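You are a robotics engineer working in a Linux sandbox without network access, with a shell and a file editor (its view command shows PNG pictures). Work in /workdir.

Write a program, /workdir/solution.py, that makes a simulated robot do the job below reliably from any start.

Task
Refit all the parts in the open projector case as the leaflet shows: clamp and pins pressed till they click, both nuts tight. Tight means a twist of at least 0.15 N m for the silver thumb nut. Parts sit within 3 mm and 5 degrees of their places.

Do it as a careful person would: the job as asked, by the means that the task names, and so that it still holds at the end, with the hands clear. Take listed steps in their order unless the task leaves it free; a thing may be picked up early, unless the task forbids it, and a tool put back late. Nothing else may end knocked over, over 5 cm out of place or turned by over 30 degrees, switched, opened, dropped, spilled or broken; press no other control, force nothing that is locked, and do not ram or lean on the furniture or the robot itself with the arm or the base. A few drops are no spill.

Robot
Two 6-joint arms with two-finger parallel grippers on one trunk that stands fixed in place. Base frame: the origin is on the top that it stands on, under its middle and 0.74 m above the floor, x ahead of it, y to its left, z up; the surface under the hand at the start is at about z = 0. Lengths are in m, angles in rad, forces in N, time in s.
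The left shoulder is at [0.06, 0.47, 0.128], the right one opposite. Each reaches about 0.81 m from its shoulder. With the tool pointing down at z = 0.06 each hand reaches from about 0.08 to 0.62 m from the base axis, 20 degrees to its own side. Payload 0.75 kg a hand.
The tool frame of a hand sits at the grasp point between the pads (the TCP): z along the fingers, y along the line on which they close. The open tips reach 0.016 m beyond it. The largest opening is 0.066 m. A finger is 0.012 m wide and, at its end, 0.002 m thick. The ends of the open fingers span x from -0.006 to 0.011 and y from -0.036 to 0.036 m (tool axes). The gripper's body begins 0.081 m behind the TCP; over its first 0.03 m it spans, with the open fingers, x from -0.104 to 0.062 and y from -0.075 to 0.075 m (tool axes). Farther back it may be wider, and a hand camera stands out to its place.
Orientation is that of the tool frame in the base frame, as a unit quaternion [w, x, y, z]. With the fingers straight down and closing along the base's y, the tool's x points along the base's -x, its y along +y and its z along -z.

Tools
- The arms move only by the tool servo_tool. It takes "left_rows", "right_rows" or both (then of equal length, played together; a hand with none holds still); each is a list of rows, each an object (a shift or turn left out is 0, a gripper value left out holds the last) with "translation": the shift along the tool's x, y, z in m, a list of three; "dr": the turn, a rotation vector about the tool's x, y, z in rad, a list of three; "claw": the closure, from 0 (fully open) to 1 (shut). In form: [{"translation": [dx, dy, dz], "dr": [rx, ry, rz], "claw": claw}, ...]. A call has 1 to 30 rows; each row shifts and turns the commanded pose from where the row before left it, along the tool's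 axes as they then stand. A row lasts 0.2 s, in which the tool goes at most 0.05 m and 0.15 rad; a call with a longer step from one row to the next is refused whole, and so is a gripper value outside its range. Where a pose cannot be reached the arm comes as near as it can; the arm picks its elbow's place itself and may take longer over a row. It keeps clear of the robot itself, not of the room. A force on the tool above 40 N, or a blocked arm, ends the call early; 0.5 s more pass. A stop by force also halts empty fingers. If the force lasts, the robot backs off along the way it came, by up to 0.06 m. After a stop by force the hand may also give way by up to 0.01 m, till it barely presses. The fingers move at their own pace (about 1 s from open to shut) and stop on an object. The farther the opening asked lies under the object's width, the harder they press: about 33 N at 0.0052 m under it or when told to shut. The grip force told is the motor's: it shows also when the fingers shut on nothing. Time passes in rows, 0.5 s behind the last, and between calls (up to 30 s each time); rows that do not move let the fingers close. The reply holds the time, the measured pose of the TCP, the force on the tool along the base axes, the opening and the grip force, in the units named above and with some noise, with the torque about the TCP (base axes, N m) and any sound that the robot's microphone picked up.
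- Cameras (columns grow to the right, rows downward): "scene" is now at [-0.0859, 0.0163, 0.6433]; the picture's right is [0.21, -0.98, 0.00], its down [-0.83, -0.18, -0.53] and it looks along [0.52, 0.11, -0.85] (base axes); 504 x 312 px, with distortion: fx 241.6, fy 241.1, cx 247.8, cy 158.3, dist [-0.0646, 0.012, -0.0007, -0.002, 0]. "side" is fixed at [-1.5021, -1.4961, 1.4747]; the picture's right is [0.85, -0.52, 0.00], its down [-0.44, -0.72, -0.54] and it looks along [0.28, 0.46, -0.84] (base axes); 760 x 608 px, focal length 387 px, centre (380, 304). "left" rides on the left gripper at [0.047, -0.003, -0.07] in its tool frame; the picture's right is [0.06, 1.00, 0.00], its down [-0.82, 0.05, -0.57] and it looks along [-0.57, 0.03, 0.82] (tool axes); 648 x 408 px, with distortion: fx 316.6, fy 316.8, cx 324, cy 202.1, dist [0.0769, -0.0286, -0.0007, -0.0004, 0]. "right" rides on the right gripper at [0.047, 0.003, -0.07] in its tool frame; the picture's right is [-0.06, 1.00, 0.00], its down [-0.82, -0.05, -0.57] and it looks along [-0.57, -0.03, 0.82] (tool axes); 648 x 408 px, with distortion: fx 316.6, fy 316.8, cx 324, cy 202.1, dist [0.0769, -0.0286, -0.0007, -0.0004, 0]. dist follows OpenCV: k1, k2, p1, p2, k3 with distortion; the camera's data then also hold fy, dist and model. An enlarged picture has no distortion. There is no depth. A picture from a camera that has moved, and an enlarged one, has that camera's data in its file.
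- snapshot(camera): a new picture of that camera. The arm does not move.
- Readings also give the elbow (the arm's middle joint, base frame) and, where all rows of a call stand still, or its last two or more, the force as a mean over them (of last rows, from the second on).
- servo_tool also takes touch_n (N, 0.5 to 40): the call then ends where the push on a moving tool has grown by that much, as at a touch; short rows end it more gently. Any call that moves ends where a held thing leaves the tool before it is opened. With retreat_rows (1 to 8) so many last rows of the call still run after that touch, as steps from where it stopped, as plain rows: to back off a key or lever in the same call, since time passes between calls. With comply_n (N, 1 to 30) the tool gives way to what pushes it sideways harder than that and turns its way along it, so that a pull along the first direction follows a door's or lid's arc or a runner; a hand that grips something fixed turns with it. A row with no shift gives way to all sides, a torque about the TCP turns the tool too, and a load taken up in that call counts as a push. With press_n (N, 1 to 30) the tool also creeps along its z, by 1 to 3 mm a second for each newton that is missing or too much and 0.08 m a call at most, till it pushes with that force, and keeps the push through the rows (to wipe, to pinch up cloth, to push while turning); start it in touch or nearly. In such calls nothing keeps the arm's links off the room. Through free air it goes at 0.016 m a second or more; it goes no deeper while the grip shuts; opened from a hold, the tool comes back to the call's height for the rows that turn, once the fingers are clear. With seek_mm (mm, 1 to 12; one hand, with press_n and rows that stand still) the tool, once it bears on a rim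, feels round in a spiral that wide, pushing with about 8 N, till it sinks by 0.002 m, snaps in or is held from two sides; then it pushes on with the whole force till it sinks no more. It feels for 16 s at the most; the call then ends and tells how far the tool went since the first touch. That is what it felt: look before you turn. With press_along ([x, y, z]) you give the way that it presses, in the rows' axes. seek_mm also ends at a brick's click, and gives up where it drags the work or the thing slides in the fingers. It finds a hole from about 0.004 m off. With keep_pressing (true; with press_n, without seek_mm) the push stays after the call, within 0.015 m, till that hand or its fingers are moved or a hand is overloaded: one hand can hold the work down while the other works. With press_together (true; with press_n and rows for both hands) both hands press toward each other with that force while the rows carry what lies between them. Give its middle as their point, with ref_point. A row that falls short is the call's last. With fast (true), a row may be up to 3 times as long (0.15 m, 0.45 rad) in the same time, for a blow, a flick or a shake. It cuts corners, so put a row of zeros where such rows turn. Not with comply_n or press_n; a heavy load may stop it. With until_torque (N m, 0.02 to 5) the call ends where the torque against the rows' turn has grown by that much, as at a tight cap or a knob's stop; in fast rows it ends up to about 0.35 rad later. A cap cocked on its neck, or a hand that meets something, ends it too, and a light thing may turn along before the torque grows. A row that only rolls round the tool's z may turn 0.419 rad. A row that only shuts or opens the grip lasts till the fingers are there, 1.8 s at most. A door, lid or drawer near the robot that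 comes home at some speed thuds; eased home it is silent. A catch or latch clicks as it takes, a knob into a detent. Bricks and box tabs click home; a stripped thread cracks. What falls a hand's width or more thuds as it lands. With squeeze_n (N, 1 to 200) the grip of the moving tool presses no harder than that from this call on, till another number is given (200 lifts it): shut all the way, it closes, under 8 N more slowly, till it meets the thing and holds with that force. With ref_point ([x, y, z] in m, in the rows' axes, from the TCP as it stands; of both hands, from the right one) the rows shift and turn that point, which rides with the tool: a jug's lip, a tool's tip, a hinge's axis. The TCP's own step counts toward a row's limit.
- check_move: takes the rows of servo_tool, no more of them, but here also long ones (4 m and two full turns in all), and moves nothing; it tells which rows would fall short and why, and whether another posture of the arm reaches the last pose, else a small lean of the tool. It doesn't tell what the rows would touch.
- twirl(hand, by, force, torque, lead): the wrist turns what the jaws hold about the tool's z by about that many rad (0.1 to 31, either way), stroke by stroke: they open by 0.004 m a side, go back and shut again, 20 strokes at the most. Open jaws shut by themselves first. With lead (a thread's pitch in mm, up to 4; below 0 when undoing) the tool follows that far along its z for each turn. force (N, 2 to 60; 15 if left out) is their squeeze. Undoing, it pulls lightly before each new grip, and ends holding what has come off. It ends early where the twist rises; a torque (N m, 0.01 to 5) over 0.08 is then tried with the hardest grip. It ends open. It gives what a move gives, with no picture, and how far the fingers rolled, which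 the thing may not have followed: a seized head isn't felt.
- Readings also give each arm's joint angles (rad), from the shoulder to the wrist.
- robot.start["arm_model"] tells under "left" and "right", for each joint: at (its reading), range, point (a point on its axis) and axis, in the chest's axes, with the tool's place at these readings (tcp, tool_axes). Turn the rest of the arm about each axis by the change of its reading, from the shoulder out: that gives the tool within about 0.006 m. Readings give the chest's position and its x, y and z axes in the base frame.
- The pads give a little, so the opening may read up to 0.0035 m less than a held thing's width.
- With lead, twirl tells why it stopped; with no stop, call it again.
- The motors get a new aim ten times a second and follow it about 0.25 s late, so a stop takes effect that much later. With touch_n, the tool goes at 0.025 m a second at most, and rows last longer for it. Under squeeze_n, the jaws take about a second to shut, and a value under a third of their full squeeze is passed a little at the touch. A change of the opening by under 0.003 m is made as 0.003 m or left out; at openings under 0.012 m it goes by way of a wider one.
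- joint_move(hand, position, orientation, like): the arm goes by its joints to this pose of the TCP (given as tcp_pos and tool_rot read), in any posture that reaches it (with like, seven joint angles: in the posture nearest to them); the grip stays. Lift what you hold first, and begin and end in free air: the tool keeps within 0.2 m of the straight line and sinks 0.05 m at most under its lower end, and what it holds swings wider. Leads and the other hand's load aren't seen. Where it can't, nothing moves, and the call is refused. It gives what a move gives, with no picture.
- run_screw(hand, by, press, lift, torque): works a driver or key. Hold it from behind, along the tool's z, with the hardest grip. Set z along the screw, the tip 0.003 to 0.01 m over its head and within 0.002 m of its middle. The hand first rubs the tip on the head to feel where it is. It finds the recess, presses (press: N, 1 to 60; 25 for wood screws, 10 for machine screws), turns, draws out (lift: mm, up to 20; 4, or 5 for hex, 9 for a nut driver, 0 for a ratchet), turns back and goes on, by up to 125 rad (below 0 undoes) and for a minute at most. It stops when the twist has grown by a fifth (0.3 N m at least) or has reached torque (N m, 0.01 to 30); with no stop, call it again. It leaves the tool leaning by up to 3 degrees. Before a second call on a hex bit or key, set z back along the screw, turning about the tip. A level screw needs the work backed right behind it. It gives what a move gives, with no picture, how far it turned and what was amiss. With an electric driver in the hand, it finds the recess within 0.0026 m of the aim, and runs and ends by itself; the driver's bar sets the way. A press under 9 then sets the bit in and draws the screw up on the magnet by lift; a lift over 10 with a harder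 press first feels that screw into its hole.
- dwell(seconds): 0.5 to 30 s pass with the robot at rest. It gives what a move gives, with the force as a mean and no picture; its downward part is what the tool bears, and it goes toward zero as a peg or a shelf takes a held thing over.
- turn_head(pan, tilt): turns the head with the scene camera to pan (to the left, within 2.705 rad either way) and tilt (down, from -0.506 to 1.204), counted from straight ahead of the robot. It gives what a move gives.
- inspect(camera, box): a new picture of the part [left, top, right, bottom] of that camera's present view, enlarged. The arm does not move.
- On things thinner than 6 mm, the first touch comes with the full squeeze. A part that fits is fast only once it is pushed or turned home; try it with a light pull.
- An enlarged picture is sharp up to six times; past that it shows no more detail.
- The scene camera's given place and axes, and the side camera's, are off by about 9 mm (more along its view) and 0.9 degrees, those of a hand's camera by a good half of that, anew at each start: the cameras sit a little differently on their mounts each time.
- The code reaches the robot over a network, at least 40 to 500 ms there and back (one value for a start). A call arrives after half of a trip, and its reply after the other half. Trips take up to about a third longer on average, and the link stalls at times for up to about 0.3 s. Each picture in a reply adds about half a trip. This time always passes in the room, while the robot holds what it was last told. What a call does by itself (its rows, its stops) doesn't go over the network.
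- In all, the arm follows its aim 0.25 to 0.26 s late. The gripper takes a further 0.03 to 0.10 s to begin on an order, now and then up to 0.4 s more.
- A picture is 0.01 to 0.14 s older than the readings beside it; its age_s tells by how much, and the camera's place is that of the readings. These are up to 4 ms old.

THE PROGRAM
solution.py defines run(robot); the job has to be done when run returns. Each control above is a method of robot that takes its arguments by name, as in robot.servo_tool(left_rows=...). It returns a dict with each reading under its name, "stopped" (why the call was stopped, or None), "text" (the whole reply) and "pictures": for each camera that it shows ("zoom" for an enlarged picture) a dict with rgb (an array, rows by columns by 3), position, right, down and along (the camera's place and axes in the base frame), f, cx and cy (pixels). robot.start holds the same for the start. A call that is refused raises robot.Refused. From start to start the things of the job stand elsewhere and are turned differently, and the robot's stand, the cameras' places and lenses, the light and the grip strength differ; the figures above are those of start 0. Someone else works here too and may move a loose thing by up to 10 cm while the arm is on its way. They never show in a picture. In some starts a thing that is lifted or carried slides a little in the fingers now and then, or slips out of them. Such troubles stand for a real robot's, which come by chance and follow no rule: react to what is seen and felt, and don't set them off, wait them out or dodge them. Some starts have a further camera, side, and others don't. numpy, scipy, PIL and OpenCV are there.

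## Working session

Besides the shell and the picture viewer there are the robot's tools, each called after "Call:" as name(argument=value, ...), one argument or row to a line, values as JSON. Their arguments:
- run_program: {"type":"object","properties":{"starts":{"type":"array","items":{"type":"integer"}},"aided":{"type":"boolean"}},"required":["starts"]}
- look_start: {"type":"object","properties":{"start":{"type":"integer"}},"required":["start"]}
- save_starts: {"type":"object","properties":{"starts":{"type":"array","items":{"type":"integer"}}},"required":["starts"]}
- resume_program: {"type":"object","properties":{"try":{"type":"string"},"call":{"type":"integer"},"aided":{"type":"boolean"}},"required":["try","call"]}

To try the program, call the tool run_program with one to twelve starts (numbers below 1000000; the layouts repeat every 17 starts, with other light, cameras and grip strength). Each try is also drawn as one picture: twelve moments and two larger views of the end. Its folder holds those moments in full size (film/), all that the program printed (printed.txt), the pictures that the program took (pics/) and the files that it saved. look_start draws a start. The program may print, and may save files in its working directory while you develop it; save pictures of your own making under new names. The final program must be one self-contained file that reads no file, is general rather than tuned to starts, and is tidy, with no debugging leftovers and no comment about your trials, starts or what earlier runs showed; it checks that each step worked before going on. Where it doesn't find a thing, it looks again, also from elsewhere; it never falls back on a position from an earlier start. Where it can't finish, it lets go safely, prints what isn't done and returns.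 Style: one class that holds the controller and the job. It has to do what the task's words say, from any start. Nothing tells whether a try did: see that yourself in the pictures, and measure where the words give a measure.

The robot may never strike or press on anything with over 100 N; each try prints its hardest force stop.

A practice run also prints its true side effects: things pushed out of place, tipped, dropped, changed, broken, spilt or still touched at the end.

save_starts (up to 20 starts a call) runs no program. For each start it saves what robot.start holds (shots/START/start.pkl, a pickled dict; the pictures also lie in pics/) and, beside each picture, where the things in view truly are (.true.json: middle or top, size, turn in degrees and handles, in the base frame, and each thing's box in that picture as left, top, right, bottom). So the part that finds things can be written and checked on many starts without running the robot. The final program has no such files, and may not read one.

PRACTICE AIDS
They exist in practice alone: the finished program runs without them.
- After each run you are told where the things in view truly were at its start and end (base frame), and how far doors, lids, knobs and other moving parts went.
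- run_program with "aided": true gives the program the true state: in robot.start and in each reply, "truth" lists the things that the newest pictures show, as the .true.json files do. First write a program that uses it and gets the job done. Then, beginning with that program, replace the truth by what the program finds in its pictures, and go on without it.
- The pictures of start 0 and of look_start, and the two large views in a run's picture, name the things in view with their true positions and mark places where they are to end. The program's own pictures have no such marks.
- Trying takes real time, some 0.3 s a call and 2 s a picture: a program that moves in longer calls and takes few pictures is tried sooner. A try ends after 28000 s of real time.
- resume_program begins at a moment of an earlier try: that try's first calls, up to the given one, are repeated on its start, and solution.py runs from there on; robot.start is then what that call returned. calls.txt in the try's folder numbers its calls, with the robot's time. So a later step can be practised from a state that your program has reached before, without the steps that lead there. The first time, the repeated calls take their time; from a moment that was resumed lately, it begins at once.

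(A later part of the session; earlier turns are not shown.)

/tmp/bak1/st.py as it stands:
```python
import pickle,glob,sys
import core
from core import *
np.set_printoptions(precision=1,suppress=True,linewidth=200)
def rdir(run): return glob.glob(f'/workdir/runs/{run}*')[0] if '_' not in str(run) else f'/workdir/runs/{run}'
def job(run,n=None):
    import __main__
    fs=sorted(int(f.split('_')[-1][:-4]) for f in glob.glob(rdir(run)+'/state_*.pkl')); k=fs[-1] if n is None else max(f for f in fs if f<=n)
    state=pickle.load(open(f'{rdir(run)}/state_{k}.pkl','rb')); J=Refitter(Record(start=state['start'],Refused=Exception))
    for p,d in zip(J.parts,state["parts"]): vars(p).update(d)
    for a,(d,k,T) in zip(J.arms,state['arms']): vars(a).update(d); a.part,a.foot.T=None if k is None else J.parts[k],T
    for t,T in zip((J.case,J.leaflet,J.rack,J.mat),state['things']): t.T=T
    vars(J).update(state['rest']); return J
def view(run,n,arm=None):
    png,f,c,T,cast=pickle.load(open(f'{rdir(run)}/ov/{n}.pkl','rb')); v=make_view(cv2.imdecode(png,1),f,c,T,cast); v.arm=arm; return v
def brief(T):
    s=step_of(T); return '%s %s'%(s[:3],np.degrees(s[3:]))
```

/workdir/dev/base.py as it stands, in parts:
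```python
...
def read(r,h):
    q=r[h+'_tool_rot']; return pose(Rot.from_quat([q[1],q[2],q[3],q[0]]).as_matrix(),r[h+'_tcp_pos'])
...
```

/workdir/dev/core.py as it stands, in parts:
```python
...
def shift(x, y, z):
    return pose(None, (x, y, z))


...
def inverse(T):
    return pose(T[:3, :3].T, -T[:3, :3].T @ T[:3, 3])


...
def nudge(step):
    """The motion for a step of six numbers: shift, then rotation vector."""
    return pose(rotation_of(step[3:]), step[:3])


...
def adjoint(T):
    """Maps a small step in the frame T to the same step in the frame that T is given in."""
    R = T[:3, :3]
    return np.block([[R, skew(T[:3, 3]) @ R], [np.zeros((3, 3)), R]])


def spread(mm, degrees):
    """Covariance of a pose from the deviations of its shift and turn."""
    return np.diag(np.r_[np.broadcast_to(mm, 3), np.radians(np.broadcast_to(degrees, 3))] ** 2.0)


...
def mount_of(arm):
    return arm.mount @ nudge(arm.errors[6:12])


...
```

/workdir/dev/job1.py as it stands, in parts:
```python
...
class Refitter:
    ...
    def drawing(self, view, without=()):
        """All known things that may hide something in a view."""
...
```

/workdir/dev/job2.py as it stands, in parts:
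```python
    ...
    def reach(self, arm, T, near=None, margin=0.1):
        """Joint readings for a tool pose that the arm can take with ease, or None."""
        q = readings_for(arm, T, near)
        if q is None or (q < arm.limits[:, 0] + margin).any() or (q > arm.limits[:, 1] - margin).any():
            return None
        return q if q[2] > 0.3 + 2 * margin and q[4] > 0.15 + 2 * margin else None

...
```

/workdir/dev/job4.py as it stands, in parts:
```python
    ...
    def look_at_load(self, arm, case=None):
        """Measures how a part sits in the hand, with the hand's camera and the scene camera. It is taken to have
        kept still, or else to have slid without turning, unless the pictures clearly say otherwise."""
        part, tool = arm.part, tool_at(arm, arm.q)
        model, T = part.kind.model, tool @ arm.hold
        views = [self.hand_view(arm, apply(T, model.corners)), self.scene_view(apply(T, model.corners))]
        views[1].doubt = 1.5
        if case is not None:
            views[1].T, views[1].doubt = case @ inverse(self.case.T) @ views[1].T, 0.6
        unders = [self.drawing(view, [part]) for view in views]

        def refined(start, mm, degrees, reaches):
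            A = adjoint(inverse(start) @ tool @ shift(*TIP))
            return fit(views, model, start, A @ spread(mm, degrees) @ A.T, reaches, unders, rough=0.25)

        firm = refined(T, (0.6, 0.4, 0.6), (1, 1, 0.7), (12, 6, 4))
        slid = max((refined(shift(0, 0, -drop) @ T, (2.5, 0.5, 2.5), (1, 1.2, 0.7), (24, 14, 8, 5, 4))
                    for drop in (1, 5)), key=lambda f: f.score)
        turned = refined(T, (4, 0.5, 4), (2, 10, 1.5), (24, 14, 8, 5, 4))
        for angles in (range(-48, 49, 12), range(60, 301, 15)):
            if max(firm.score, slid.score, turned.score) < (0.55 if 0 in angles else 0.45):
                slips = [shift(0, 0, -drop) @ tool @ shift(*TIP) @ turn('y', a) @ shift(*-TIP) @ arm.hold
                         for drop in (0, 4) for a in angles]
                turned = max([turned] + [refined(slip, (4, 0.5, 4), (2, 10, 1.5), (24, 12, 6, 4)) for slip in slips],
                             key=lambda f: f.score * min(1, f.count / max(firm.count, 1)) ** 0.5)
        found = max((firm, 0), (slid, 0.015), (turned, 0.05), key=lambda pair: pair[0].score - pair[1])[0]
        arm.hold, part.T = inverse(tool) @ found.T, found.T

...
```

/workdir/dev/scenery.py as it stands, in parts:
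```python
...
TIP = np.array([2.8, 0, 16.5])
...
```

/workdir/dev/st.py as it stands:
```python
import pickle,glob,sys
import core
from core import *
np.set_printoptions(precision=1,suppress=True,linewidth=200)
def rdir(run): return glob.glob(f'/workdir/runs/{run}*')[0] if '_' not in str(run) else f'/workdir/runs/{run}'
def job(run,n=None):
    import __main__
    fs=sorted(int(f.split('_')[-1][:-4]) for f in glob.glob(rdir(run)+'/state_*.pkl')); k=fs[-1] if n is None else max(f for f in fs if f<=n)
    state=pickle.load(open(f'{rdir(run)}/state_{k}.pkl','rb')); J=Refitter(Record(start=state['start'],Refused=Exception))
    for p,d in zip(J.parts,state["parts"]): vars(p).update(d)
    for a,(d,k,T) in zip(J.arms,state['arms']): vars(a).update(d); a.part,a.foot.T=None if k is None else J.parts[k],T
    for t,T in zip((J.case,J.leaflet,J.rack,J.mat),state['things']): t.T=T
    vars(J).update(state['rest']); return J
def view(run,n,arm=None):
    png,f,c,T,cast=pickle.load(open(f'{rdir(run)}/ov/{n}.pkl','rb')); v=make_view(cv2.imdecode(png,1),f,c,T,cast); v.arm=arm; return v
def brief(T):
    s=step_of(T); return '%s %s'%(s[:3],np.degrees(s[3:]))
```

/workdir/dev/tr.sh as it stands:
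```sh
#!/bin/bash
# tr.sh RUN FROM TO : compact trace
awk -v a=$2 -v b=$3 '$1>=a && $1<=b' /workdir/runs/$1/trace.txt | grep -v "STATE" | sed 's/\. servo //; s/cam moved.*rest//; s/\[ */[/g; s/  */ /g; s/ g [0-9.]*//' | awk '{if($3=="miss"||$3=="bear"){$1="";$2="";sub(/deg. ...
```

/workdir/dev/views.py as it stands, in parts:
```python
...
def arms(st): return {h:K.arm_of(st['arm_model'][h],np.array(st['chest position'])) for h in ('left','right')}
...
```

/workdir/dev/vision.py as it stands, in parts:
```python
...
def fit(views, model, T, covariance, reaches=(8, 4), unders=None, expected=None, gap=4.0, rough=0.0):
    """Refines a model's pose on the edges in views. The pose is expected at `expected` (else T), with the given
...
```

```bash
cd /workdir/dev; export OMP_NUM_THREADS=1 OPENBLAS_NUM_THREADS=1; ./tr.sh 034_start30 990 1115 170 | grep -v "^[0-9]* *r [0-9]* \[" | head -90; sed -n 120,200p trace.txt
```

```text
990  l 1 [284.6 32.9 113.4] F [-3.4 4.7 -0.7] Mz 0.15 gap 24.6 |  miss [0.3 0.3 0.6] 
991  look second pin True 0.65 [0.3 -1.8 -2. ] [0.8 0.5 -0.1]
992  l 4 [286.2 24.6 103.8] F [-3.4 4.6 1. ] Mz -0.18 gap 24.6 |  miss [-1.2 -1. -0.2] 
993  l 1 [285.2 23.6 103.9] F [-3. 5.2 -0.5] Mz 0.15 gap 24.6 |  miss [-0. -0. -0.1] 
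994  l 3 [283.7 21.3 97.5] F [0.7 -0.7 3. ] Mz -0.13 gap 24.6 |  miss [1.2 -0.6 0.5] 
995  l 1 [284.5 21.3 97.1] F [1.3 -1.2 3.7] Mz -0.12 gap 11.7
996  l 2 [284.4 21.3 97. ] F [1.5 -1.5 3.8] Mz -0.13 gap 11.7
999  . joint r [285.3 -50.8 123.7] F [1.4 1.4 0.5] Mz 0.10 gap 16.1
1002  load 0.66 [-1.1 0. 0.2] [0.2 -0.3 -0. ]
1003  PLAN second pin ('fit_in', 'left', 'cost 2.1', 'tilt 1', 'gap', 20.4) 1s
1004  . joint l [283.6 22. 94.2] F [1.3 -0.7 0. ] gap 11.7
1005  l 16 [344.5 164.2 89.2] F [1. 0.2 2.2] gap 11.7
1006  case l [-0.1 -0.2 0.2] [-0. -0. -0.]
1008  load 0.59 [-0.1 0.1 0.3] [-0.5 -0.1 -0. ]
1009  l 5 [346. 162.4 68.3] F [1.7 -0.3 3.2] gap 11.7 |  miss [-0.5 0.6 0.5] 
1010  case l [0. 0. 0.] [-0. -0. -0.1]
1012  load 0.61 [-2. 0.1 4.3] [0. 9.9 -0.1]
1013  l 13 [344.3 168.5 65.9] F [5.5 -5.3 -1.5] gap 11.7 |  miss [-0. -0.4 0.1] 
1014  l 2 [344.2 168.2 63.2] F [1. -0.7 2.6] gap 11.7 |  miss [0. -0.2 -0.5] 
1015  l 2 [344.8 167.9 60.5] F [-3.4 2.1 0.1] gap 11.7 |  miss [-0.6 0.1 -0.5] 
1016  l 2 [344.7 168.3 57.8] F [-0.3 -0.2 2.1] gap 11.7 |  miss [-0.8 -0.2 -0.5] 
1017  l 2 [344.9 168.2 56.7] F [1.3 -0.3 6. ] gap 11.7 |  miss [-1.2 -0.1 -2.1] 
1018  l 2 [345. 168. 56.3] F [0.8 -0.8 6.1] gap 11.7 |  miss [-1.6 0.1 -2.8] 
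1019  l 2 [344.7 168. 55.6] F [1.5 -2. 7.6] gap 11.7 |  miss [-1.6 0.2 -2.5] 
1020  l 2 [344.6 167.7 55.3] F [1.6 -1.4 6.8] gap 11.7 |  miss [-1.7 0.6 -2.9] 
1021  l 2 [344.5 167.6 55.2] F [1.5 -2.1 5.9] gap 11.7 |  miss [-1.8 0.9 -3.1] 
1022  l 1 [344.5 167.8 54.5] F [1.7 -2.1 6.7] gap 11.7 |  bear 6 [-0.4 0.5 -1.6]
1023  l 1 [344.2 168.3 53.6] F [4. -4.2 12.5] gap 11.7 |  bear 10 [0. -0.1 -0.7]
1024  l 1 [344.2 168.3 53.4] F [4.6 -4.1 13.2] gap 11.7 |  bear 10 [0. -0.1 -0.5]
1025  l 1 [344.1 170.1 51.1] F [1.6 -0.5 14.8] gap 11.5 |  bear 14 [0.2 -2.1 1.9]
1026  l 1 [344.1 170.2 51. ] F [3.8 -2.1 17.5] gap 11.5 |  bear 14 [0.2 -2.2 2. ]
1027  l 1 [344.3 170.3 50.5] F [4. -1.9 21. ] gap 11.5 |  bear 18 [-0. -2.3 2.5]
1028  l 1 [344.1 170.9 49.4] F [3.8 -2.9 23.5] gap 11.5 |  bear 20 [0.1 -2.9 3.6]
1029  l 1 [344. 170.7 48.7] F [3.3 -3.3 21.2] gap 11.5 |  bear 20 [0.2 -2.6 4.3]
1030  l 1 [343.9 170.8 48.4] F [3.5 -2.6 23. ] gap 11.5 |  bear 22 [0.3 -2.8 4.6]
1031  l 1 [343.8 171.2 47. ] F [4.1 -3.6 23.7] gap 11.5 |  bear 24 [0.5 -3.2 6. ]
1032  l 1 [343.8 170.8 46.9] F [-6.8 7.8 2.3] gap 11.5 |  bear 0 [0.5 -2.8 6.1]
1033  l 6 [344.8 167.8 71.8] F [-0.6 -0.2 -3.1] gap 11.5 |  miss [-0.5 0.3 0.2] 
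1034  case l [-0.9 1.3 0. ] [0. 0. 0.]
1036  load 0.31 [2.9 0.1 -0.7] [-0.2 8.7 -0. ]
1037  l 11 [342.3 168.6 66. ] F [-0.2 -1. 2.2] gap 11.5 |  miss [0.6 -0.9 -0.4] 
1038  l 1 [345.1 167.1 67.5] F [-4.6 4.6 -0.7] gap 11.5 |  miss [-2.3 0.8 -1.6] 
1039  l 2 [344.5 167.1 67.4] F [-2.4 1.7 -0.8] gap 11.5 |  miss [-1.7 0.7 0.2] 
1040  l 2 [339.9 168. 66.1] F [6. -4.2 -2.7] gap 11.5 |  miss [3.1 -0.3 1.4] 
1041  l 2 [343. 167.7 66.8] F [-3.6 3.4 0.2] gap 11.5 |  miss [-0.1 0.1 -0.8] 
1042  l 2 [342.5 169. 62.5] F [-0.7 1.2 0.8] gap 11.5 |  miss [0.3 -1.3 1.1] 
1043  l 2 [342.5 168.5 58.2] F [-0.5 -0.2 1.6] gap 11.5 |  miss [0.5 -1.3 1.1] 
1044  l 2 [342.4 167.1 54.1] F [0.3 0. 2.5] gap 11.5 |  miss [0.7 -0.3 0.8] 
1045  l 2 [343.2 167.2 51. ] F [0.8 0.3 3.4] gap 11.5 |  miss [0.1 -0.2 -0.1] 
1046  l 1 [343.4 167.1 50.9] F [3.2 -2.6 10.4] gap 11.5 |  bear 6 [-0.5 0.6 1.8]
1047  l 1 [343. 170.4 47.9] F [2.3 -1.1 9.2] gap 11.7 |  bear 10 [-0. -3. 4.9]
1048  l 1 [342.9 171.3 46.5] F [0.4 2. 18.1] gap 11.5 |  bear 10 [0.1 -3.9 6.4]
1049  l 1 [343.6 170. 46.7] F [0. 1.1 5.3] gap 11.5 |  bear 0 [-0.9 -2.4 6. ]
1050  l 6 [342.5 168.6 70.7] F [0.2 0.1 -3.6] gap 11.5 |  miss [0.4 -0.9 0.9] 
1051  case l [-0.8 1.2 -0.3] [0. 0. -0.]
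1053  load 0.32 [-0.5 -0.1 -4.3] [-0.2 -21.2 0. ]
1054  l 26 [344.5 164.2 61.3] F [1.3 -0.9 2.5] gap 11.5 |  miss [0.2 -0. 0.9] 
1055  l 2 [343.8 165.2 57.2] F [-1.2 1.1 1.7] gap 11.5 |  miss [1.1 -1.1 1. ] 
1056  l 2 [344.2 164.5 53.8] F [-1.1 0.9 2.3] gap 11.5 |  miss [1.1 -0.9 0.2] 
1057  l 2 [344.6 163.9 51.9] F [-1.4 2.8 7.2] gap 11.5 |  miss [1. -0.5 -1.3] 
1058  l 2 [344.7 163.9 51.8] F [-1.2 1.2 14.7] gap 11.5 |  miss [1. -0.5 -3.1] 
1059  l 2 [344.7 163.9 51.8] F [-2.8 1.2 12.4] gap 11.5 |  miss [1.1 -0.4 -3.2] 
1060  l 1 [344.7 164. 51.8] F [0.4 -0.9 12.4] gap 11.5 |  bear 6 [0.1 0.2 -2.6]
1061  l 1 [344.7 164.3 51.5] F [0.4 0. 14.7] gap 11.5 |  bear 10 [0.1 -0.2 -2.3]
1062  l 1 [344.8 168.5 46.4] F [-0.4 2.1 14.8] gap 11.7 |  bear 14 [0.3 -4.9 2.9]
1063  l 1 [344.9 168.4 46.2] F [-1.3 2.3 25.2] gap 11.5 |  bear 14 [0.2 -4.7 3.1]
1064  l 1 [344.9 168.4 46.1] F [-0.9 3.6 28.7] gap 11.5 |  bear 16 [0.1 -4.6 3.2]
1065  l 1 [345. 168.4 46.1] F [-0.2 2.7 30.9] gap 11.5 |  bear 18 [-0. -4.6 3.2]
1066  l 1 [345. 168.4 46.1] F [0.3 3.3 34. ] gap 11.5 |  bear 20 [-0. -4.6 3.2]
1067  l 1 [344.9 168.2 46.1] F [-3.9 6.8 11.3] gap 11.5 |  bear 0 [0.1 -4.4 3.2]
1068  l 6 [345.2 163.2 68. ] F [0.5 0.3 -4.2] gap 11.5 |  miss [-0.4 0.9 0.2] 
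1069  l 5 [343.6 163.4 91.2] F [0.5 -0.8 -4.8] gap 11.5 |  miss [1.2 0.6 -0. ] 
1069  TROUBLE the second pin does not go in
1070  l 1 [343.7 163.3 91.5] F [0.5 -0.7 -4.3] gap 11.5
1072  CASE MOVED [-1. 1.2 0. ] [0. 0. 0.1]
1072  PLAN second pin ('put_down', 'left', 'cost 1.3', 'tilt 0', 'gap', 20.4) 0s
1073  . joint l [344.1 163.2 92.2] F [-0.7 1.6 -1.2] gap 11.5
1074  l 30 [359.1 41. 81.9] F [1.4 -0.6 2.7] gap 11.5
1075  l 1 [359.3 40.6 79.6] F [0.4 -0.8 2.3] gap 11.5
1077  load 0.44 [-0.1 0.1 -3.5] [0.3 26.1 -0. ]
1077  TROUBLE the left arm cannot go on in a line
1078  l 1 [359.2 40.7 78.1] F [0.2 -1.4 1.8] gap 11.5
1080  PLAN second pin ('put_down', 'left', 'cost 1.7', 'tilt 0', 'gap', 20.4) 0s
1081  . joint l [358.8 41.5 77.5] F [-4.1 5.5 -0.4] gap 11.5
1082  l 13 [256.6 25.9 73.9] F [3.6 -8.2 -1.2] gap 11.5
1084  load 0.36 [0. 0. -0.] [-0. -0. 0.]
1085  l 4 [256. 25.6 59.8] F [1.4 -1.2 2.1] gap 11.5 |  miss [0.7 -0.5 -3.9] 
1086  l 2 [256.4 25.4 54.8] F [1.3 -3. 2. ] gap 11.5 |  miss [0.3 -0.3 1. ] 
1087  l 2 [256.5 24.4 52.5] F [2.3 -0.7 3.3] gap 11.5 |  miss [0.2 0.8 -1.7] 
        say('load %.2f' % found, brief(inverse(shift(*TIP)) @ arm.hold @ inverse(before) @ shift(*TIP)))
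        for k, view in enumerate(self.seen[-2:]):
            picture(view, [(part.kind.model, part.T, self.drawing(view, [part]))], f'{P.n}load{k}')
        return found

    def check_place(self, arm, part):
        r = super().check_place(arm, part)
        say('PLACED', part.name, part.done, np.round(r, 2).tolist(), self.true_miss(part))
        for k, view in enumerate(self.seen[-2:]):
            if part.T is not None:
                picture(view, [(part.kind.model, part.T, self.drawing(view, [part]))], f'{P.n}place{k}')

    def fit_in(self, part, step):
        super().fit_in(part, step)
        if part.done and part.kind.fixing:
            say('PLACED', part.name, True, [1, 0, 0])

    def screw_down(self, part, step):
        super().screw_down(part, step)
        say('PLACED', part.name, True, [1, 0, 0])

    def true_miss(self, part):
        return ''

    def complain(self, trouble):
        say('TROUBLE', trouble)

    def track_case(self, view):
        before = self.case.T
        super().track_case(view)
        if before is not self.case.T:
            say('CASE MOVED', brief(inverse(before) @ self.case.T))

    def look_round(self, wanted):
        say('LOOK ROUND, missing', [p.name for p in self.parts if p.T is None])
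        super().look_round(wanted)
        say('LOOKED ROUND, missing', [p.name for p in self.parts if p.T is None])

    def whole_view(self):
        view = super().whole_view()
        pickle.dump((cv2.imencode('.png', view.rgb)[1], view.f, view.centre, view.T, view.cast), open(f'ov/{P.n}.pkl', 'wb'))
        return view

    def run_through(self, arm, *a, **k):
        r = super().run_through(arm, *a, **k)
        if True:
            print(arm is self.arms[1], *joints_for(arm, arm.command, arm.q), *arm.q, *r[arm.hand + '_ft_force'], *r[arm.hand + '_moment'], file=JOINTS)
        return r

    def bear_down(self, arm, T, force, point):
        r = super().bear_down(arm, T, force, point)
        say('  bear', force, self.miss(arm, T, point))
        return r

    def slide(self, arm, T, *a, **k):
        reply = super().slide(arm, T, *a, **k)
        say('  miss', self.miss(arm, T), 'deg %.1f' % angle(T, tool_at(arm, arm.q)))
        return reply


def begin(robot, resume=None):
    global P
    if resume and robot.start['time_s'] > 1:
        states = [pickle.load(open(r, 'rb')) for r in resume.split()]
        state = min(states, key=lambda s: sum(np.abs(np.array(robot.start[d['hand'] + '_joint angles'])[d['used']] - d['q']).sum() for d, _, _ in s['arms']))
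        P = Proxy(robot, state['start'], state['n'])
        job = Traced(P)
        job.restore(state)
    else:
        P = Proxy(robot, robot.start, 0)
        job = Traced(P)
    return job


def run(robot):
    job = begin(robot, RESUME)
    try:
        main(job)
    except Exception:
        say(traceback.format_exc())
        print(traceback.format_exc()[-90:])
```

```bash
cd /workdir/dev; export OMP_NUM_THREADS=1 OPENBLAS_NUM_THREADS=1; cat make.py; cat > t69.py <<'E'
from st import *
import re
real_tool=core.tool_at
def scores(J,arm,views):
    part=arm.part; tool=views[0].T@inverse(mount_of(arm)); model,T=part.kind.model,tool@arm.hold
    part.T=T; views[1].doubt=1.5
    arm.q=J.reach(arm,tool,arm.q,0) if J.reach(arm,tool,arm.q,0) is not None else arm.q
    unders=[J.drawing(v,[part]) for v in views]
    def refined(start, mm, degrees, reaches):
        A = adjoint(inverse(start) @ tool @ shift(*TIP))
        return fit(views, model, start, A @ spread(mm, degrees) @ A.T, reaches, unders, rough=0.25)
    firm = refined(T, (0.6, 0.4, 0.6), (1, 1, 0.7), (12, 6, 4))
    slid = max((refined(shift(0, 0, -drop) @ T, (2.5, 0.5, 2.5), (1, 1.2, 0.7), (24, 14, 8, 5, 4)) for drop in (1, 5)), key=lambda f: f.score)
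    turned = refined(T, (4, 0.5, 4), (2, 10, 1.5), (24, 14, 8, 5, 4))
    return firm,slid,turned
want=sys.argv[1]
for d in sorted(glob.glob('/workdir/runs/03[34]_*')):
    run=d.split('/')[-1]; L=open(d+'/trace.txt').read().splitlines()
    cur=None; last=None
    for i,l in enumerate(L):
        m=re.match(r"(\d+) \d+ PLAN (.*?) \('(\w+)', '(\w+)'",l)
        if m: cur=m; J=None; holds=[]
        if ' load ' in l and cur:
            nums=[float(x) for x in re.findall(r'-?\d+\.\d*',l.split('load')[1])]; n=int(l.split()[0])
            if cur[3] in('fit_in','put_down'):
                if J is None:
                    J=job(run,int(cur[1])); arm=J.arms[cur[4]=='right']
                big=max(map(abs,nums[4:7]))>3 or max(map(abs,nums[1:4]))>2
                if (want=='pin' and 'pin' in cur[2]) or (want=='big' and big):
                    f=scores(J,arm,[view(run,n-1,arm),view(run,n)])
                    print(run[4:],n,cur[2],'prev',last,'now',nums,' '.join('%.2f/%d'%(x.score,x.count) for x in f),flush=True)
                D=nudge(np.r_[nums[1:4],np.radians(nums[4:7])])
                arm.hold=shift(*TIP)@D@inverse(shift(*TIP))@arm.hold
            last=nums[0]
E
timeout 500 python t69.py big
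```

```text
import re,sys
HEAD='''"""Refits the parts of an open projector case with two arms, going by the cameras alone."""
import heapq
import itertools
from contextlib import suppress
from functools import partial
from types import SimpleNamespace as Record

import cv2
import numpy as np
from scipy.spatial import ConvexHull, cKDTree
from scipy.spatial.transform import Rotation
'''
def source():
    out=HEAD
    for f in 'geom vision kin scenery parts detect job1 job2 job3 job4'.split():
        s=re.sub(r'^(from \S+ import .*|import \S+)\n','',open(f'/workdir/dev/{f}.py').read(),flags=re.M).strip('\n')
        out+=('\n' if s.startswith('    ') else '\n\n')+s+'\n'
    return out
if __name__=='__main__':
    s=source(); open('/workdir/dev/core.py','w').write(s)
    if len(sys.argv)>1: open('/workdir/solution.py','w').write(s if sys.argv[1]=='final' else s.replace('            part.T, part.done = found.T, False\n','            part.T, part.done = found.T, False\n        return found.score, off, tilt\n').replace('inverse(tool) @ found.T, found.T\n','inverse(tool) @ found.T, found.T\n        return found.score\n')+'\n\n'+open('/workdir/dev/trace.txt').read()+open(f'/workdir/dev/{sys.argv[1]}.txt').read())
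    print(len(s.splitlines()),'lines')
start17 200 blue lens prev 0.71 now [0.7, -1.2, -0.0, 2.7, 0.3, -0.6, -0.1] 0.65/320 0.70/324 0.70/321
start17 449 mirror prev 0.76 now [0.74, -0.0, -0.0, 6.5, 0.3, 0.5, -0.0] 0.61/378 0.75/354 0.75/354
start18 268 red glass prev 0.64 now [0.66, -0.3, -0.1, 9.0, 0.7, 0.5, 0.4] 0.49/433 0.67/402 0.67/408
start18 371 green panel prev 0.57 now [0.63, 0.7, 0.0, 2.2, 0.1, 0.8, 0.0] 0.58/429 0.63/415 0.63/416
start18 573 clamp prev 0.74 now [0.67, -0.1, -0.0, 2.6, 1.2, -0.4, 0.1] 0.55/505 0.59/497 0.59/497
start18 822 first speaker prev 0.58 now [0.6, 0.2, 0.0, 3.8, 0.4, -0.4, -0.0] 0.32/491 0.60/482 0.60/489
start20 858 second speaker prev 0.54 now [0.61, -0.3, 0.1, -1.1, 0.6, -4.3, -0.3] 0.56/475 0.57/490 0.62/535
start23 235 red glass prev 0.78 now [0.78, -1.9, -0.0, 3.7, 0.6, 0.0, 0.4] 0.67/466 0.68/466 0.67/373
start30 1012 second pin prev 0.59 now [0.61, -2.0, 0.1, 4.3, 0.0, 9.9, -0.1] 0.48/86 0.49/74 0.55/80
start30 1036 second pin prev 0.61 now [0.31, 2.9, 0.1, -0.7, -0.2, 8.7, -0.0] 0.31/95 0.28/98 0.26/110
start30 1053 second pin prev 0.31 now [0.32, -0.5, -0.1, -4.3, -0.2, -21.2, 0.0] 0.19/108 0.21/113 0.25/120
start30 1077 second pin prev 0.32 now [0.44, -0.1, 0.1, -3.5, 0.3, 26.1, -0.0] 0.22/167 0.27/157 0.28/151
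start32 781 power board prev 0.68 now [0.71, -0.7, 0.0, 2.1, 0.9, -2.4, 0.1] 0.53/676 0.75/657 0.74/666
```

```bash
cd /workdir/dev; export OMP_NUM_THREADS=1 OPENBLAS_NUM_THREADS=1; sed -i "s/(want=='pin' and 'pin' in cur\[2\])/(want in cur[2])/" t69.py; (timeout 500 python t69.py pin > /tmp/pin.txt &  timeout 500 python t69.py nut > /tmp/nut.txt; wait); cut -c1-150 /tmp/pin.txt | sed 's/prev.*now//' ; cut -c1-150 /tmp/nut.txt | sed 's/prev.*now//' | head -14
```

```text
start17 888 first pin  [0.64, -0.2, 0.0, 0.8, -0.1, 0.5, -0.0] 0.59/99 0.64/98 0.64/100
start17 893 first pin  [0.64, -0.2, 0.0, 0.4, -0.1, 0.3, -0.0] 0.62/87 0.62/86 0.68/84
start17 933 second pin  [0.72, 0.0, 0.0, 0.1, -0.0, -0.1, -0.0] 0.72/131 0.73/132 0.76/123
start17 982 second pin  [0.63, -0.3, 0.0, 0.9, -0.1, 0.4, -0.0] 0.59/95 0.62/90 0.65/87
start17 986 second pin  [0.67, 0.0, 0.0, -0.1, -0.1, 0.1, -0.0] 0.64/92 0.66/86 0.71/81
start18 1035 first pin  [0.63, -0.6, 0.1, 0.9, -0.2, -0.4, 0.0] 0.59/124 0.63/117 0.63/118
start18 1039 first pin  [0.65, 0.0, 0.0, -0.1, 0.0, -0.1, -0.0] 0.67/116 0.67/113 0.58/121
start18 1131 second pin  [0.58, 0.2, 0.0, -0.0, -0.0, 0.4, 0.0] 0.58/130 0.60/121 0.58/128
start18 1135 second pin  [0.65, 0.0, -0.0, -0.0, -0.1, 0.0, 0.0] 0.64/113 0.64/112 0.64/109
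start20 1024 first pin  [0.58, -0.1, 0.0, 0.1, -0.1, -0.2, -0.0] 0.56/86 0.60/83 0.58/82
start20 1029 first pin  [0.62, 0.0, 0.0, -0.0, -0.1, 0.0, -0.0] 0.63/87 0.65/82 0.63/85
start20 1090 second pin  [0.65, -0.4, 0.1, 0.7, -0.2, -0.5, -0.0] 0.60/92 0.68/83 0.64/94
start20 1094 second pin  [0.62, 0.1, -0.0, -0.1, -0.1, 0.0, 0.0] 0.62/90 0.62/92 0.62/93
start21 1022 first pin  [0.56, 0.2, 0.1, 0.1, 0.3, -0.5, 0.0] 0.55/121 0.56/121 0.56/124
start21 1026 first pin  [0.65, 0.0, 0.0, -0.0, 0.1, -0.2, 0.0] 0.66/124 0.66/123 0.65/123
start21 1066 second pin  [0.75, -0.1, 0.0, 0.1, 0.1, 0.0, -0.0] 0.68/200 0.68/199 0.68/195
start21 1112 second pin  [0.59, 0.1, 0.0, 0.1, 0.0, 0.1, -0.0] 0.60/108 0.61/111 0.61/109
start21 1118 second pin  [0.66, -0.3, 0.0, 0.5, 0.0, 0.3, 0.0] 0.64/104 0.66/102 0.65/99
start23 907 first pin  [0.66, -0.3, 0.0, 0.7, 0.1, -0.5, 0.0] 0.63/85 0.66/86 0.69/76
start23 912 first pin  [0.64, 0.0, -0.0, -0.0, 0.1, 0.0, 0.0] 0.63/86 0.65/83 0.64/85
start23 969 second pin  [0.62, -0.1, 0.1, 0.6, -0.1, 0.0, 0.0] 0.59/109 0.62/108 0.65/95
start23 973 second pin  [0.62, -0.0, 0.0, 0.1, -0.1, 0.1, 0.0] 0.63/96 0.63/96 0.67/93
start28 880 first pin  [0.57, 0.1, -0.0, -0.1, 0.1, 0.2, 0.0] 0.57/122 0.58/120 0.56/118
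start28 884 first pin  [0.62, 0.0, 0.0, -0.1, -0.2, 0.1, 0.0] 0.61/119 0.62/119 0.68/107
start28 947 second pin  [0.65, -0.6, -0.1, 1.6, -0.9, 2.5, -0.0] 0.58/102 0.60/99 0.65/88
start28 951 second pin  [0.69, -0.0, 0.0, 0.0, -0.2, 0.1, 0.0] 0.68/89 0.70/84 0.70/91
start30 931 first pin  [0.63, -0.4, 0.0, 0.6, -0.1, -0.4, -0.0] 0.59/85 0.63/81 0.65/74
start30 937 first pin  [0.55, 0.1, -0.0, -0.0, -0.1, 0.1, 0.0] 0.55/82 0.56/76 0.55/83
start30 1008 second pin  [0.59, -0.1, 0.1, 0.3, -0.5, -0.1, -0.0] 0.59/95 0.65/90 0.63/86
start30 1012 second pin  [0.61, -2.0, 0.1, 4.3, 0.0, 9.9, -0.1] 0.48/86 0.49/74 0.55/80
start30 1036 second pin  [0.31, 2.9, 0.1, -0.7, -0.2, 8.7, -0.0] 0.31/95 0.28/98 0.26/110
start30 1053 second pin  [0.32, -0.5, -0.1, -4.3, -0.2, -21.2, 0.0] 0.19/108 0.21/113 0.25/120
start30 1077 second pin  [0.44, -0.1, 0.1, -3.5, 0.3, 26.1, -0.0] 0.22/167 0.27/157 0.28/151
start30 1084 second pin  [0.36, 0.0, 0.0, -0.0, -0.0, -0.0, 0.0] 0.36/124 0.38/97 0.37/123
start30 1168 second pin  [0.61, -0.1, 0.0, 0.4, -0.3, -0.2, -0.0] 0.62/88 0.66/89 0.69/81
start30 1172 second pin  [0.61, -0.0, 0.0, 0.0, -0.0, 0.0, -0.0] 0.61/74 0.62/72 0.60/75
start32 1125 first pin  [0.6, -0.0, -0.0, 0.2, 0.2, -0.2, 0.0] 0.59/104 0.62/104 0.61/105
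start32 1129 first pin  [0.69, -0.0, 0.0, 0.0, -0.0, -0.2, -0.0] 0.70/100 0.70/103 0.70/101
start32 1168 second pin  [0.82, 0.0, 0.0, 0.0, -0.0, -0.0, -0.0] 0.82/135 0.83/133 0.83/133
start32 1216 second pin  [0.61, -0.1, -0.0, 0.1, 0.0, -0.5, 0.0] 0.61/93 0.61/94 0.66/88
start32 1222 second pin  [0.57, -0.0, 0.0, 0.1, 0.1, -0.1, 0.0] 0.57/94 0.57/94 0.58/84
start17 1145 first nut  [0.66, -0.1, -0.0, 0.2, 0.1, -0.1, 0.0] 0.66/304 0.66/307 0.66/306
start17 1173 first nut  [0.65, 0.3, -0.0, -0.8, 0.1, 0.2, 0.0] 0.62/282 0.65/286 0.66/278
start17 1177 first nut  [0.66, 0.1, -0.0, -0.1, 0.2, 0.1, 0.0] 0.66/277 0.66/274 0.66/278
start17 1290 second nut  [0.66, -0.2, 0.0, 0.2, -0.2, -0.2, -0.0] 0.64/307 0.66/307 0.66/307
start17 1319 second nut  [0.67, 0.2, -0.0, -0.6, 0.1, 0.0, 0.0] 0.67/275 0.68/265 0.68/267
start17 1327 second nut  [0.68, -0.1, -0.0, 0.1, 0.1, -0.1, 0.0] 0.68/265 0.69/266 0.69/268
start18 1217 first nut  [0.68, 0.0, -0.0, -0.1, 0.1, -0.0, 0.0] 0.68/337 0.68/339 0.68/339
start18 1243 first nut  [0.67, 0.1, 0.0, -0.2, 0.1, 0.1, 0.0] 0.67/274 0.68/281 0.68/282
start18 1248 first nut  [0.67, 0.1, -0.0, -0.1, -0.0, 0.2, 0.0] 0.68/275 0.70/275 0.71/283
start18 1366 second nut  [0.71, -0.1, -0.0, 0.2, 0.1, -0.1, 0.0] 0.71/291 0.72/295 0.71/296
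start18 1394 second nut  [0.72, 0.2, -0.0, -0.3, 0.1, -0.1, -0.0] 0.73/265 0.73/261 0.73/267
start18 1400 second nut  [0.73, 0.2, -0.0, -0.2, 0.1, 0.1, -0.0] 0.74/266 0.75/265 0.74/264
start20 1175 first nut  [0.72, 0.0, -0.0, -0.0, 0.0, 0.1, -0.0] 0.72/249 0.72/253 0.72/247
start20 1203 first nut  [0.67, 0.1, -0.0, -0.2, -0.0, -0.2, 0.0] 0.66/262 0.67/257 0.68/258
```

```bash
cd /workdir/dev; export OMP_NUM_THREADS=1 OPENBLAS_NUM_THREADS=1; python - <<'E'
s=open('job4.py').read()
a="""        found = max((firm, 0), (slid, 0.015), (turned, 0.05), key=lambda pair: pair[0].score - pair[1])[0]
"""
b="""        noise = np.clip(250 / max(firm.count, 1), 1, 3)
        found = max((firm, 0), (slid, 0.015), (turned, 0.05), key=lambda pair: pair[0].score - noise * pair[1])[0]
"""
assert a in s
open('job4.py','w').write(s.replace(a,b))
E
python make.py final; cd ..; python -c "import solution; print(solution.run)"; awk 'length>120' solution.py | wc -l; grep -n "open(\|print(\|pickle\|truth\|TODO\|debug" solution.py; python -m pyflakes solution.py 2>&1 | head; grep -n "#" solution.py | head -80; cp solution.py dev/final_a.py
```

```text
2513 lines
<function run at 0x7f7452352d40>
0
2496:        print(f'Trouble: {trouble}.')
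2506:            print(f'Not fitted: {", ".join(undone)}.')
2509:            print(f'All parts are fitted. The clamp and the pins have clicked; the nuts bore {twists} N m.')
python3.13: No module named pyflakes
17:# ---------------------------------------------------------------- rigid motions
85:# ---------------------------------------------------------------- shapes
86:# A shape is a list of closed pieces, each (corners, faces, colour).
167:# ---------------------------------------------------------------- pictures and models in them
407:# ---------------------------------------------------------------- finding things
524:# ---------------------------------------------------------------- the arms
594:# An arm's errors: offsets of its joints, its camera's mount, its base, and the joints' sag under its weight.
644:# ---------------------------------------------------------------- the case and what stands around it
709:# ---------------------------------------------------------------- the parts
801:# ---------------------------------------------------------------- the robot
847:# ---------------------------------------------------------------- solids, for keeping things apart
883:# ---------------------------------------------------------------- what there is to know of each part
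976:# ---------------------------------------------------------------- telling what a picture shows
1088:# ---------------------------------------------------------------- the controller and the job
1192:    # ------------------------------------------------------------ looking
1270:    # ------------------------------------------------------------ taking stock
1398:    # ------------------------------------------------------------ keeping clear
1511:    # ------------------------------------------------------------ moving
1644:    # ------------------------------------------------------------ getting to know the arms
1727:    # ------------------------------------------------------------ planning
1972:    # ------------------------------------------------------------ handling a part
2158:    # ------------------------------------------------------------ fitting a part in
2351:    # ------------------------------------------------------------ looking again
2420:    # ------------------------------------------------------------ the job
```

Call:
run_program(
  starts=[1005,1008,1010,1011,1012],
)

```text
start 1005: the program ran to its end; ended at 2087 s after 1452 calls; force stops 0; side effects: none; picture: runs/035_start1005/film.png
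truly, at the start (base frame, m): open projector case middle [0.411, 0.267, 0.038], turned 83.0 degrees; blue fresnel lens middle [0.223, 0.533, 0.034], turned -93.0 degrees; red heat glass middle [0.228, 0.621, 0.034], turned -93.0 degrees; green picture panel middle [0.221, 0.489, 0.034], turned -93.0 degrees; yellow fresnel lens middle [0.226, 0.577, 0.034], turned -93.0 degrees; orange folding mirror middle [0.309, 0.529, 0.034], turned -93.0 degrees; white air filter middle [0.314, 0.617, 0.033], turned -93.0 degrees; cooling fan middle [0.184, 0.347, 0.025], turned -179.0 degrees; finned lamp block middle [0.55, 0.581, 0.025], turned 79.0 degrees; light funnel middle [0.492, 0.492, 0.024], turned 134.0 degrees; lens barrel middle [0.423, 0.043, 0.024], turned -87.0 degrees; optics cover middle [0.151, 0.19, 0.01], turned 80.0 degrees; green main board middle [0.425, -0.202, 0.009], turned 110.0 degrees; round speaker middle [0.654, -0.032, 0.012], turned -156.0 degrees; round speaker middle [0.455, -0.106, 0.012], turned -80.0 degrees; white lens clamp middle [0.536, 0.02, 0.008], turned -43.0 degrees
truly, at the end (base frame, m): open projector case middle [0.409, 0.269, 0.038], turned 83.0 degrees; blue fresnel lens middle [0.349, 0.231, 0.034], turned -98.0 degrees; red heat glass middle [0.352, 0.255, 0.034], turned -97.0 degrees; green picture panel middle [0.354, 0.279, 0.034], turned -97.0 degrees; yellow fresnel lens middle [0.358, 0.303, 0.034], turned -98.0 degrees; orange folding mirror middle [0.367, 0.375, 0.034], turned 128.0 degrees; white air filter middle [0.408, 0.123, 0.033], turned -97.0 degrees; cooling fan middle [0.412, 0.155, 0.033], turned -97.0 degrees; brown power board middle [0.501, 0.252, 0.034], turned -7.0 degrees; finned lamp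 block middle [0.337, 0.144, 0.033], turned 82.0 degrees; light funnel middle [0.343, 0.189, 0.032], turned 82.0 degrees; lens barrel middle [0.492, 0.358, 0.035], turned 83.0 degrees; optics cover middle [0.353, 0.267, 0.07], turned 82.0 degrees; green main board middle [0.454, 0.257, 0.037], turned 83.0 degrees; round speaker middle [0.483, 0.18, 0.02], turned 17.0 degrees; round speaker middle [0.477, 0.128, 0.02], turned 158.0 degrees
Trouble: the left arm was stopped: stopped in row 10 (left hand): the held thing left the tool; the commanded pose is now the measured one.
All parts are fitted. The clamp and the pins have clicked; the nuts bore 0.26 and 0.25 N m.

start 1008: the program ran to its end; ended at 1650 s after 1297 calls; force stops 0; side effects: none; picture: runs/035_start1008/film.png
truly, at the start (base frame, m): open projector case middle [0.261, 0.17, 0.038], turned 26.0 degrees; blue fresnel lens middle [0.216, 0.463, 0.034], turned -76.0 degrees; red heat glass middle [0.194, 0.548, 0.034], turned -76.0 degrees; green picture panel middle [0.227, 0.42, 0.034], turned -76.0 degrees; yellow fresnel lens middle [0.205, 0.505, 0.034], turned -76.0 degrees; orange folding mirror middle [0.3, 0.484, 0.034], turned -75.0 degrees; white air filter middle [0.277, 0.569, 0.033], turned -75.0 degrees; cooling fan middle [0.498, 0.262, 0.025], turned -14.0 degrees; brown power board middle [0.494, 0.516, 0.01], turned -2.0 degrees; finned lamp block middle [0.4, 0.471, 0.025], turned 12.0 degrees; light funnel middle [0.416, 0.569, 0.024], turned 77.0 degrees; lens barrel middle [0.277, -0.068, 0.035], turned -90.0 degrees; optics cover middle [0.601, -0.138, 0.01], turned -111.0 degrees; green main board middle [0.234, -0.328, 0.009], turned -125.0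 degrees; round speaker middle [0.46, -0.247, 0.012], turned 22.0 degrees; round speaker middle [0.598, -0.266, 0.012], turned -61.0 degrees
truly, at the end (base frame, m): open projector case middle [0.26, 0.171, 0.038], turned 26.0 degrees; blue fresnel lens middle [0.195, 0.2, 0.034], turned -154.0 degrees; red heat glass middle [0.218, 0.21, 0.034], turned -154.0 degrees; yellow fresnel lens middle [0.26, 0.232, 0.034], turned -154.0 degrees; orange folding mirror middle [0.326, 0.264, 0.034], turned 72.0 degrees; white air filter middle [0.138, 0.09, 0.033], turned 26.0 degrees; cooling fan middle [0.167, 0.105, 0.033], turned 27.0 degrees; brown power board middle [0.297, 0.085, 0.034], turned -63.0 degrees; finned lamp block middle [0.117, 0.161, 0.033], turned 26.0 degrees; light funnel middle [0.158, 0.181, 0.032], turned 26.0 degrees; lens barrel middle [0.381, 0.151, 0.035], turned 26.0 degrees; optics cover middle [0.227, 0.216, 0.07], turned 26.0 degrees; green main board middle [0.276, 0.128, 0.037], turned 27.0 degrees; round speaker middle [0.18, 0.037, 0.02], turned -5.0 degrees; round speaker middle [0.228, 0.06, 0.02], turned 98.0 degrees; white lens clamp middle [0.383, 0.148, 0.039], turned 26.0 degrees
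Trouble: the left arm was stopped: stopped in row 6 (left hand): the held thing left the tool; the commanded pose is now the measured one.
All parts are fitted. The clamp and the pins have clicked; the nuts bore 0.25 and 0.26 N m.

start 1010: the program ran to its end; ended at 1875 s after 1417 calls; force stops 0; side effects: none; picture: runs/035_start1010/film.png
truly, at the start (base frame, m): open projector case middle [0.368, 0.262, 0.038], turned -88.0 degrees; blue fresnel lens middle [0.247, 0.514, 0.034], turned -89.0 degrees; red heat glass middle [0.245, 0.602, 0.034], turned -89.0 degrees; green picture panel middle [0.247, 0.47, 0.034], turned -89.0 degrees; yellow fresnel lens middle [0.246, 0.558, 0.034], turned -89.0 degrees; orange folding mirror middle [0.333, 0.515, 0.034], turned -89.0 degrees; white air filter middle [0.331, 0.603, 0.033], turned -89.0 degrees; cooling fan middle [0.599, 0.578, 0.025], turned -178.0 degrees; brown power board middle [0.467, 0.586, 0.01], turned 14.0 degrees; finned lamp block middle [0.145, 0.627, 0.025], turned 11.0 degrees; light funnel middle [0.603, 0.665, 0.024], turned 149.0 degrees; lens barrel middle [0.266, 0.015, 0.035], turned -162.0 degrees; optics cover middle [0.432, -0.018, 0.01], turned -91.0 degrees; green main board middle [0.647, 0.012, 0.009], turned 57.0 degrees; round speaker middle [0.608, -0.113, 0.012], turned -159.0 degrees; round speaker middle [0.463, -0.135, 0.012], turned -14.0 degrees
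truly, at the end (base frame, m): open projector case middle [0.368, 0.262, 0.038], turned -87.0 degrees; blue fresnel lens middle [0.422, 0.309, 0.034], turned -87.0 degrees; red heat glass middle [0.423, 0.285, 0.034], turned -87.0 degrees; green picture panel middle [0.424, 0.261, 0.034], turned -87.0 degrees; yellow fresnel lens middle [0.424, 0.238, 0.034], turned -87.0 degrees; orange folding mirror middle [0.427, 0.164, 0.034], turned -42.0 degrees; white air filter middle [0.344, 0.406, 0.033], turned -88.0 degrees; cooling fan middle [0.345, 0.372, 0.033], turned -87.0 degrees; brown power board middle [0.274, 0.262, 0.034], turned -177.0 degrees; finned lamp block middle [0.418, 0.397, 0.033], turned -87.0 degrees; light funnel middle [0.42, 0.351, 0.032], turned -88.0 degrees; lens barrel middle [0.301, 0.159, 0.035], turned -87.0 degrees; optics cover middle [0.422, 0.274, 0.07], turned 93.0 degrees; green main board middle [0.322, 0.265, 0.037], turned 93.0 degrees; round speaker middle [0.28, 0.336, 0.02], turned 7.0 degrees; round speaker middle [0.278, 0.389, 0.02], turned 30.0 degrees
All parts are fitted. The clamp and the pins have clicked; the nuts bore 0.26 and 0.26 N m.

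start 1011: the program ran to its end; ended at 1716 s after 1333 calls; force stops 0; side effects: none; picture: runs/035_start1011/film.png
truly, at the start (base frame, m): open projector case middle [0.38, 0.131, 0.038], turned 2.0 degrees; blue fresnel lens middle [0.238, 0.447, 0.034], turned -93.0 degrees; red heat glass middle [0.242, 0.535, 0.034], turned -93.0 degrees; green picture panel middle [0.235, 0.403, 0.034], turned -93.0 degrees; yellow fresnel lens middle [0.24, 0.491, 0.034], turned -93.0 degrees; orange folding mirror middle [0.323, 0.442, 0.034], turned -93.0 degrees; white air filter middle [0.328, 0.53, 0.033], turned -93.0 degrees; cooling fan middle [0.119, 0.324, 0.025], turned 82.0 degrees; brown power board middle [0.508, 0.567, 0.01], turned -66.0 degrees; finned lamp block middle [0.442, 0.388, 0.025], turned -29.0 degrees; light funnel middle [0.377, 0.303, 0.024], turned -114.0 degrees; lens barrel middle [0.437, -0.21, 0.024], turned 90.0 degrees; optics cover middle [0.586, -0.148, 0.01], turned -9.0 degrees; green main board middle [0.523, -0.308, 0.009], turned 163.0 degrees; round speaker middle [0.448, -0.035, 0.012], turned 4.0 degrees; round speaker middle [0.267, -0.277, 0.012], turned 43.0 degrees
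truly, at the end (base frame, m): open projector case middle [0.379, 0.132, 0.038], turned 3.0 degrees; blue fresnel lens middle [0.332, 0.184, 0.034], turned -177.0 degrees; red heat glass middle [0.356, 0.185, 0.034], turned -177.0 degrees; green picture panel middle [0.38, 0.186, 0.034], turned -177.0 degrees; yellow fresnel lens middle [0.403, 0.187, 0.034], turned -177.0 degrees; orange folding mirror middle [0.476, 0.191, 0.034], turned 48.0 degrees; white air filter middle [0.235, 0.107, 0.033], turned -178.0 degrees; cooling fan middle [0.268, 0.108, 0.033], turned -177.0 degrees; brown power board middle [0.379, 0.037, 0.034], turned -87.0 degrees; finned lamp block middle [0.245, 0.18, 0.033], turned 3.0 degrees; light funnel middle [0.29, 0.182, 0.032], turned 3.0 degrees; lens barrel middle [0.482, 0.064, 0.035], turned 3.0 degrees; optics cover middle [0.368, 0.187, 0.07], turned -177.0 degrees; green main board middle [0.377, 0.086, 0.037], turned 3.0 degrees; round speaker middle [0.305, 0.044, 0.02], turned 125.0 degrees; round speaker middle [0.252, 0.041, 0.02], turned -16.0 degrees
All parts are fitted. The clamp and the pins have clicked; the nuts bore 0.25 and 0.29 N m.

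start 1012: the program ran to its end; ended at 2026 s after 1334 calls; force stops 0; side effects: none; picture: runs/035_start1012/film.png
truly, at the start (base frame, m): open projector case middle [0.26, 0.157, 0.038], turned -179.0 degrees; blue fresnel lens middle [0.2, 0.416, 0.034], turned -112.0 degrees; red heat glass middle [0.233, 0.498, 0.034], turned -112.0 degrees; green picture panel middle [0.184, 0.375, 0.034], turned -112.0 degrees; yellow fresnel lens middle [0.217, 0.457, 0.034], turned -112.0 degrees; orange folding mirror middle [0.28, 0.384, 0.034], turned -112.0 degrees; white air filter middle [0.313, 0.466, 0.033], turned -112.0 degrees; cooling fan middle [0.467, 0.29, 0.025], turned -159.0 degrees; brown power board middle [0.643, 0.466, 0.01], turned -62.0 degrees; finned lamp block middle [0.455, 0.366, 0.025], turned -120.0 degrees; light funnel middle [0.529, 0.368, 0.024], turned -174.0 degrees; lens barrel middle [0.223, -0.093, 0.029], turned 98.0 degrees; optics cover middle [0.528, -0.182, 0.01], turned -104.0 degrees; green main board middle [0.488, 0.03, 0.009], turned 133.0 degrees; round speaker middle [0.36, -0.327, 0.012], turned 29.0 degrees; round speaker middle [0.417, -0.174, 0.012], turned -179.0 degrees
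truly, at the end (base frame, m): open projector case middle [0.259, 0.156, 0.038], turned -179.0 degrees; blue fresnel lens middle [0.304, 0.101, 0.034], turned -179.0 degrees; red heat glass middle [0.281, 0.1, 0.034], turned 1.0 degrees; green picture panel middle [0.256, 0.1, 0.034], turned 1.0 degrees; yellow fresnel lens middle [0.232, 0.1, 0.034], turned -179.0 degrees; orange folding mirror middle [0.159, 0.099, 0.034], turned -134.0 degrees; white air filter middle [0.404, 0.175, 0.033], turned -179.0 degrees; cooling fan middle [0.37, 0.175, 0.033], turned -179.0 degrees; brown power board middle [0.263, 0.249, 0.034], turned 91.0 degrees; finned lamp block middle [0.392, 0.102, 0.033], turned -179.0 degrees; light funnel middle [0.346, 0.101, 0.032], turned -179.0 degrees; lens barrel middle [0.158, 0.226, 0.035], turned -179.0 degrees; optics cover middle [0.269, 0.102, 0.07], turned -179.0 degrees; green main board middle [0.263, 0.202, 0.037], turned -179.0 degrees; round speaker middle [0.336, 0.242, 0.02], turned 61.0 degrees; round speaker middle [0.389, 0.242, 0.02], turned 108.0 degrees
Trouble: the funnel is not where it was.
All parts are fitted. The clamp and the pins have clicked; the nuts bore 0.27 and 0.26 N m.
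```

```bash
cd /workdir; ls runs | tail -8; cmp solution.py dev/final_a.py && echo same; ls runs/035_start1005 runs/035_start1005/film; cat runs/035_start1005/printed.txt
```

```text
034_start30
034_start32
035_start1005
035_start1008
035_start1010
035_start1011
035_start1012
fake
same
runs/035_start1005:
calls.txt
film
film.png
pics
printed.txt
solution.py

runs/035_start1005/film:
00_0s.png
01_81s.png
02_127s.png
03_217s.png
04_336s.png
05_462s.png
06_752s.png
07_995s.png
08_1227s.png
09_1520s.png
10_1776s.png
11_2087s.png
Trouble: the left arm was stopped: stopped in row 10 (left hand): the held thing left the tool; the commanded pose is now the measured one.
All parts are fitted. The clamp and the pins have clicked; the nuts bore 0.26 and 0.25 N m.
```

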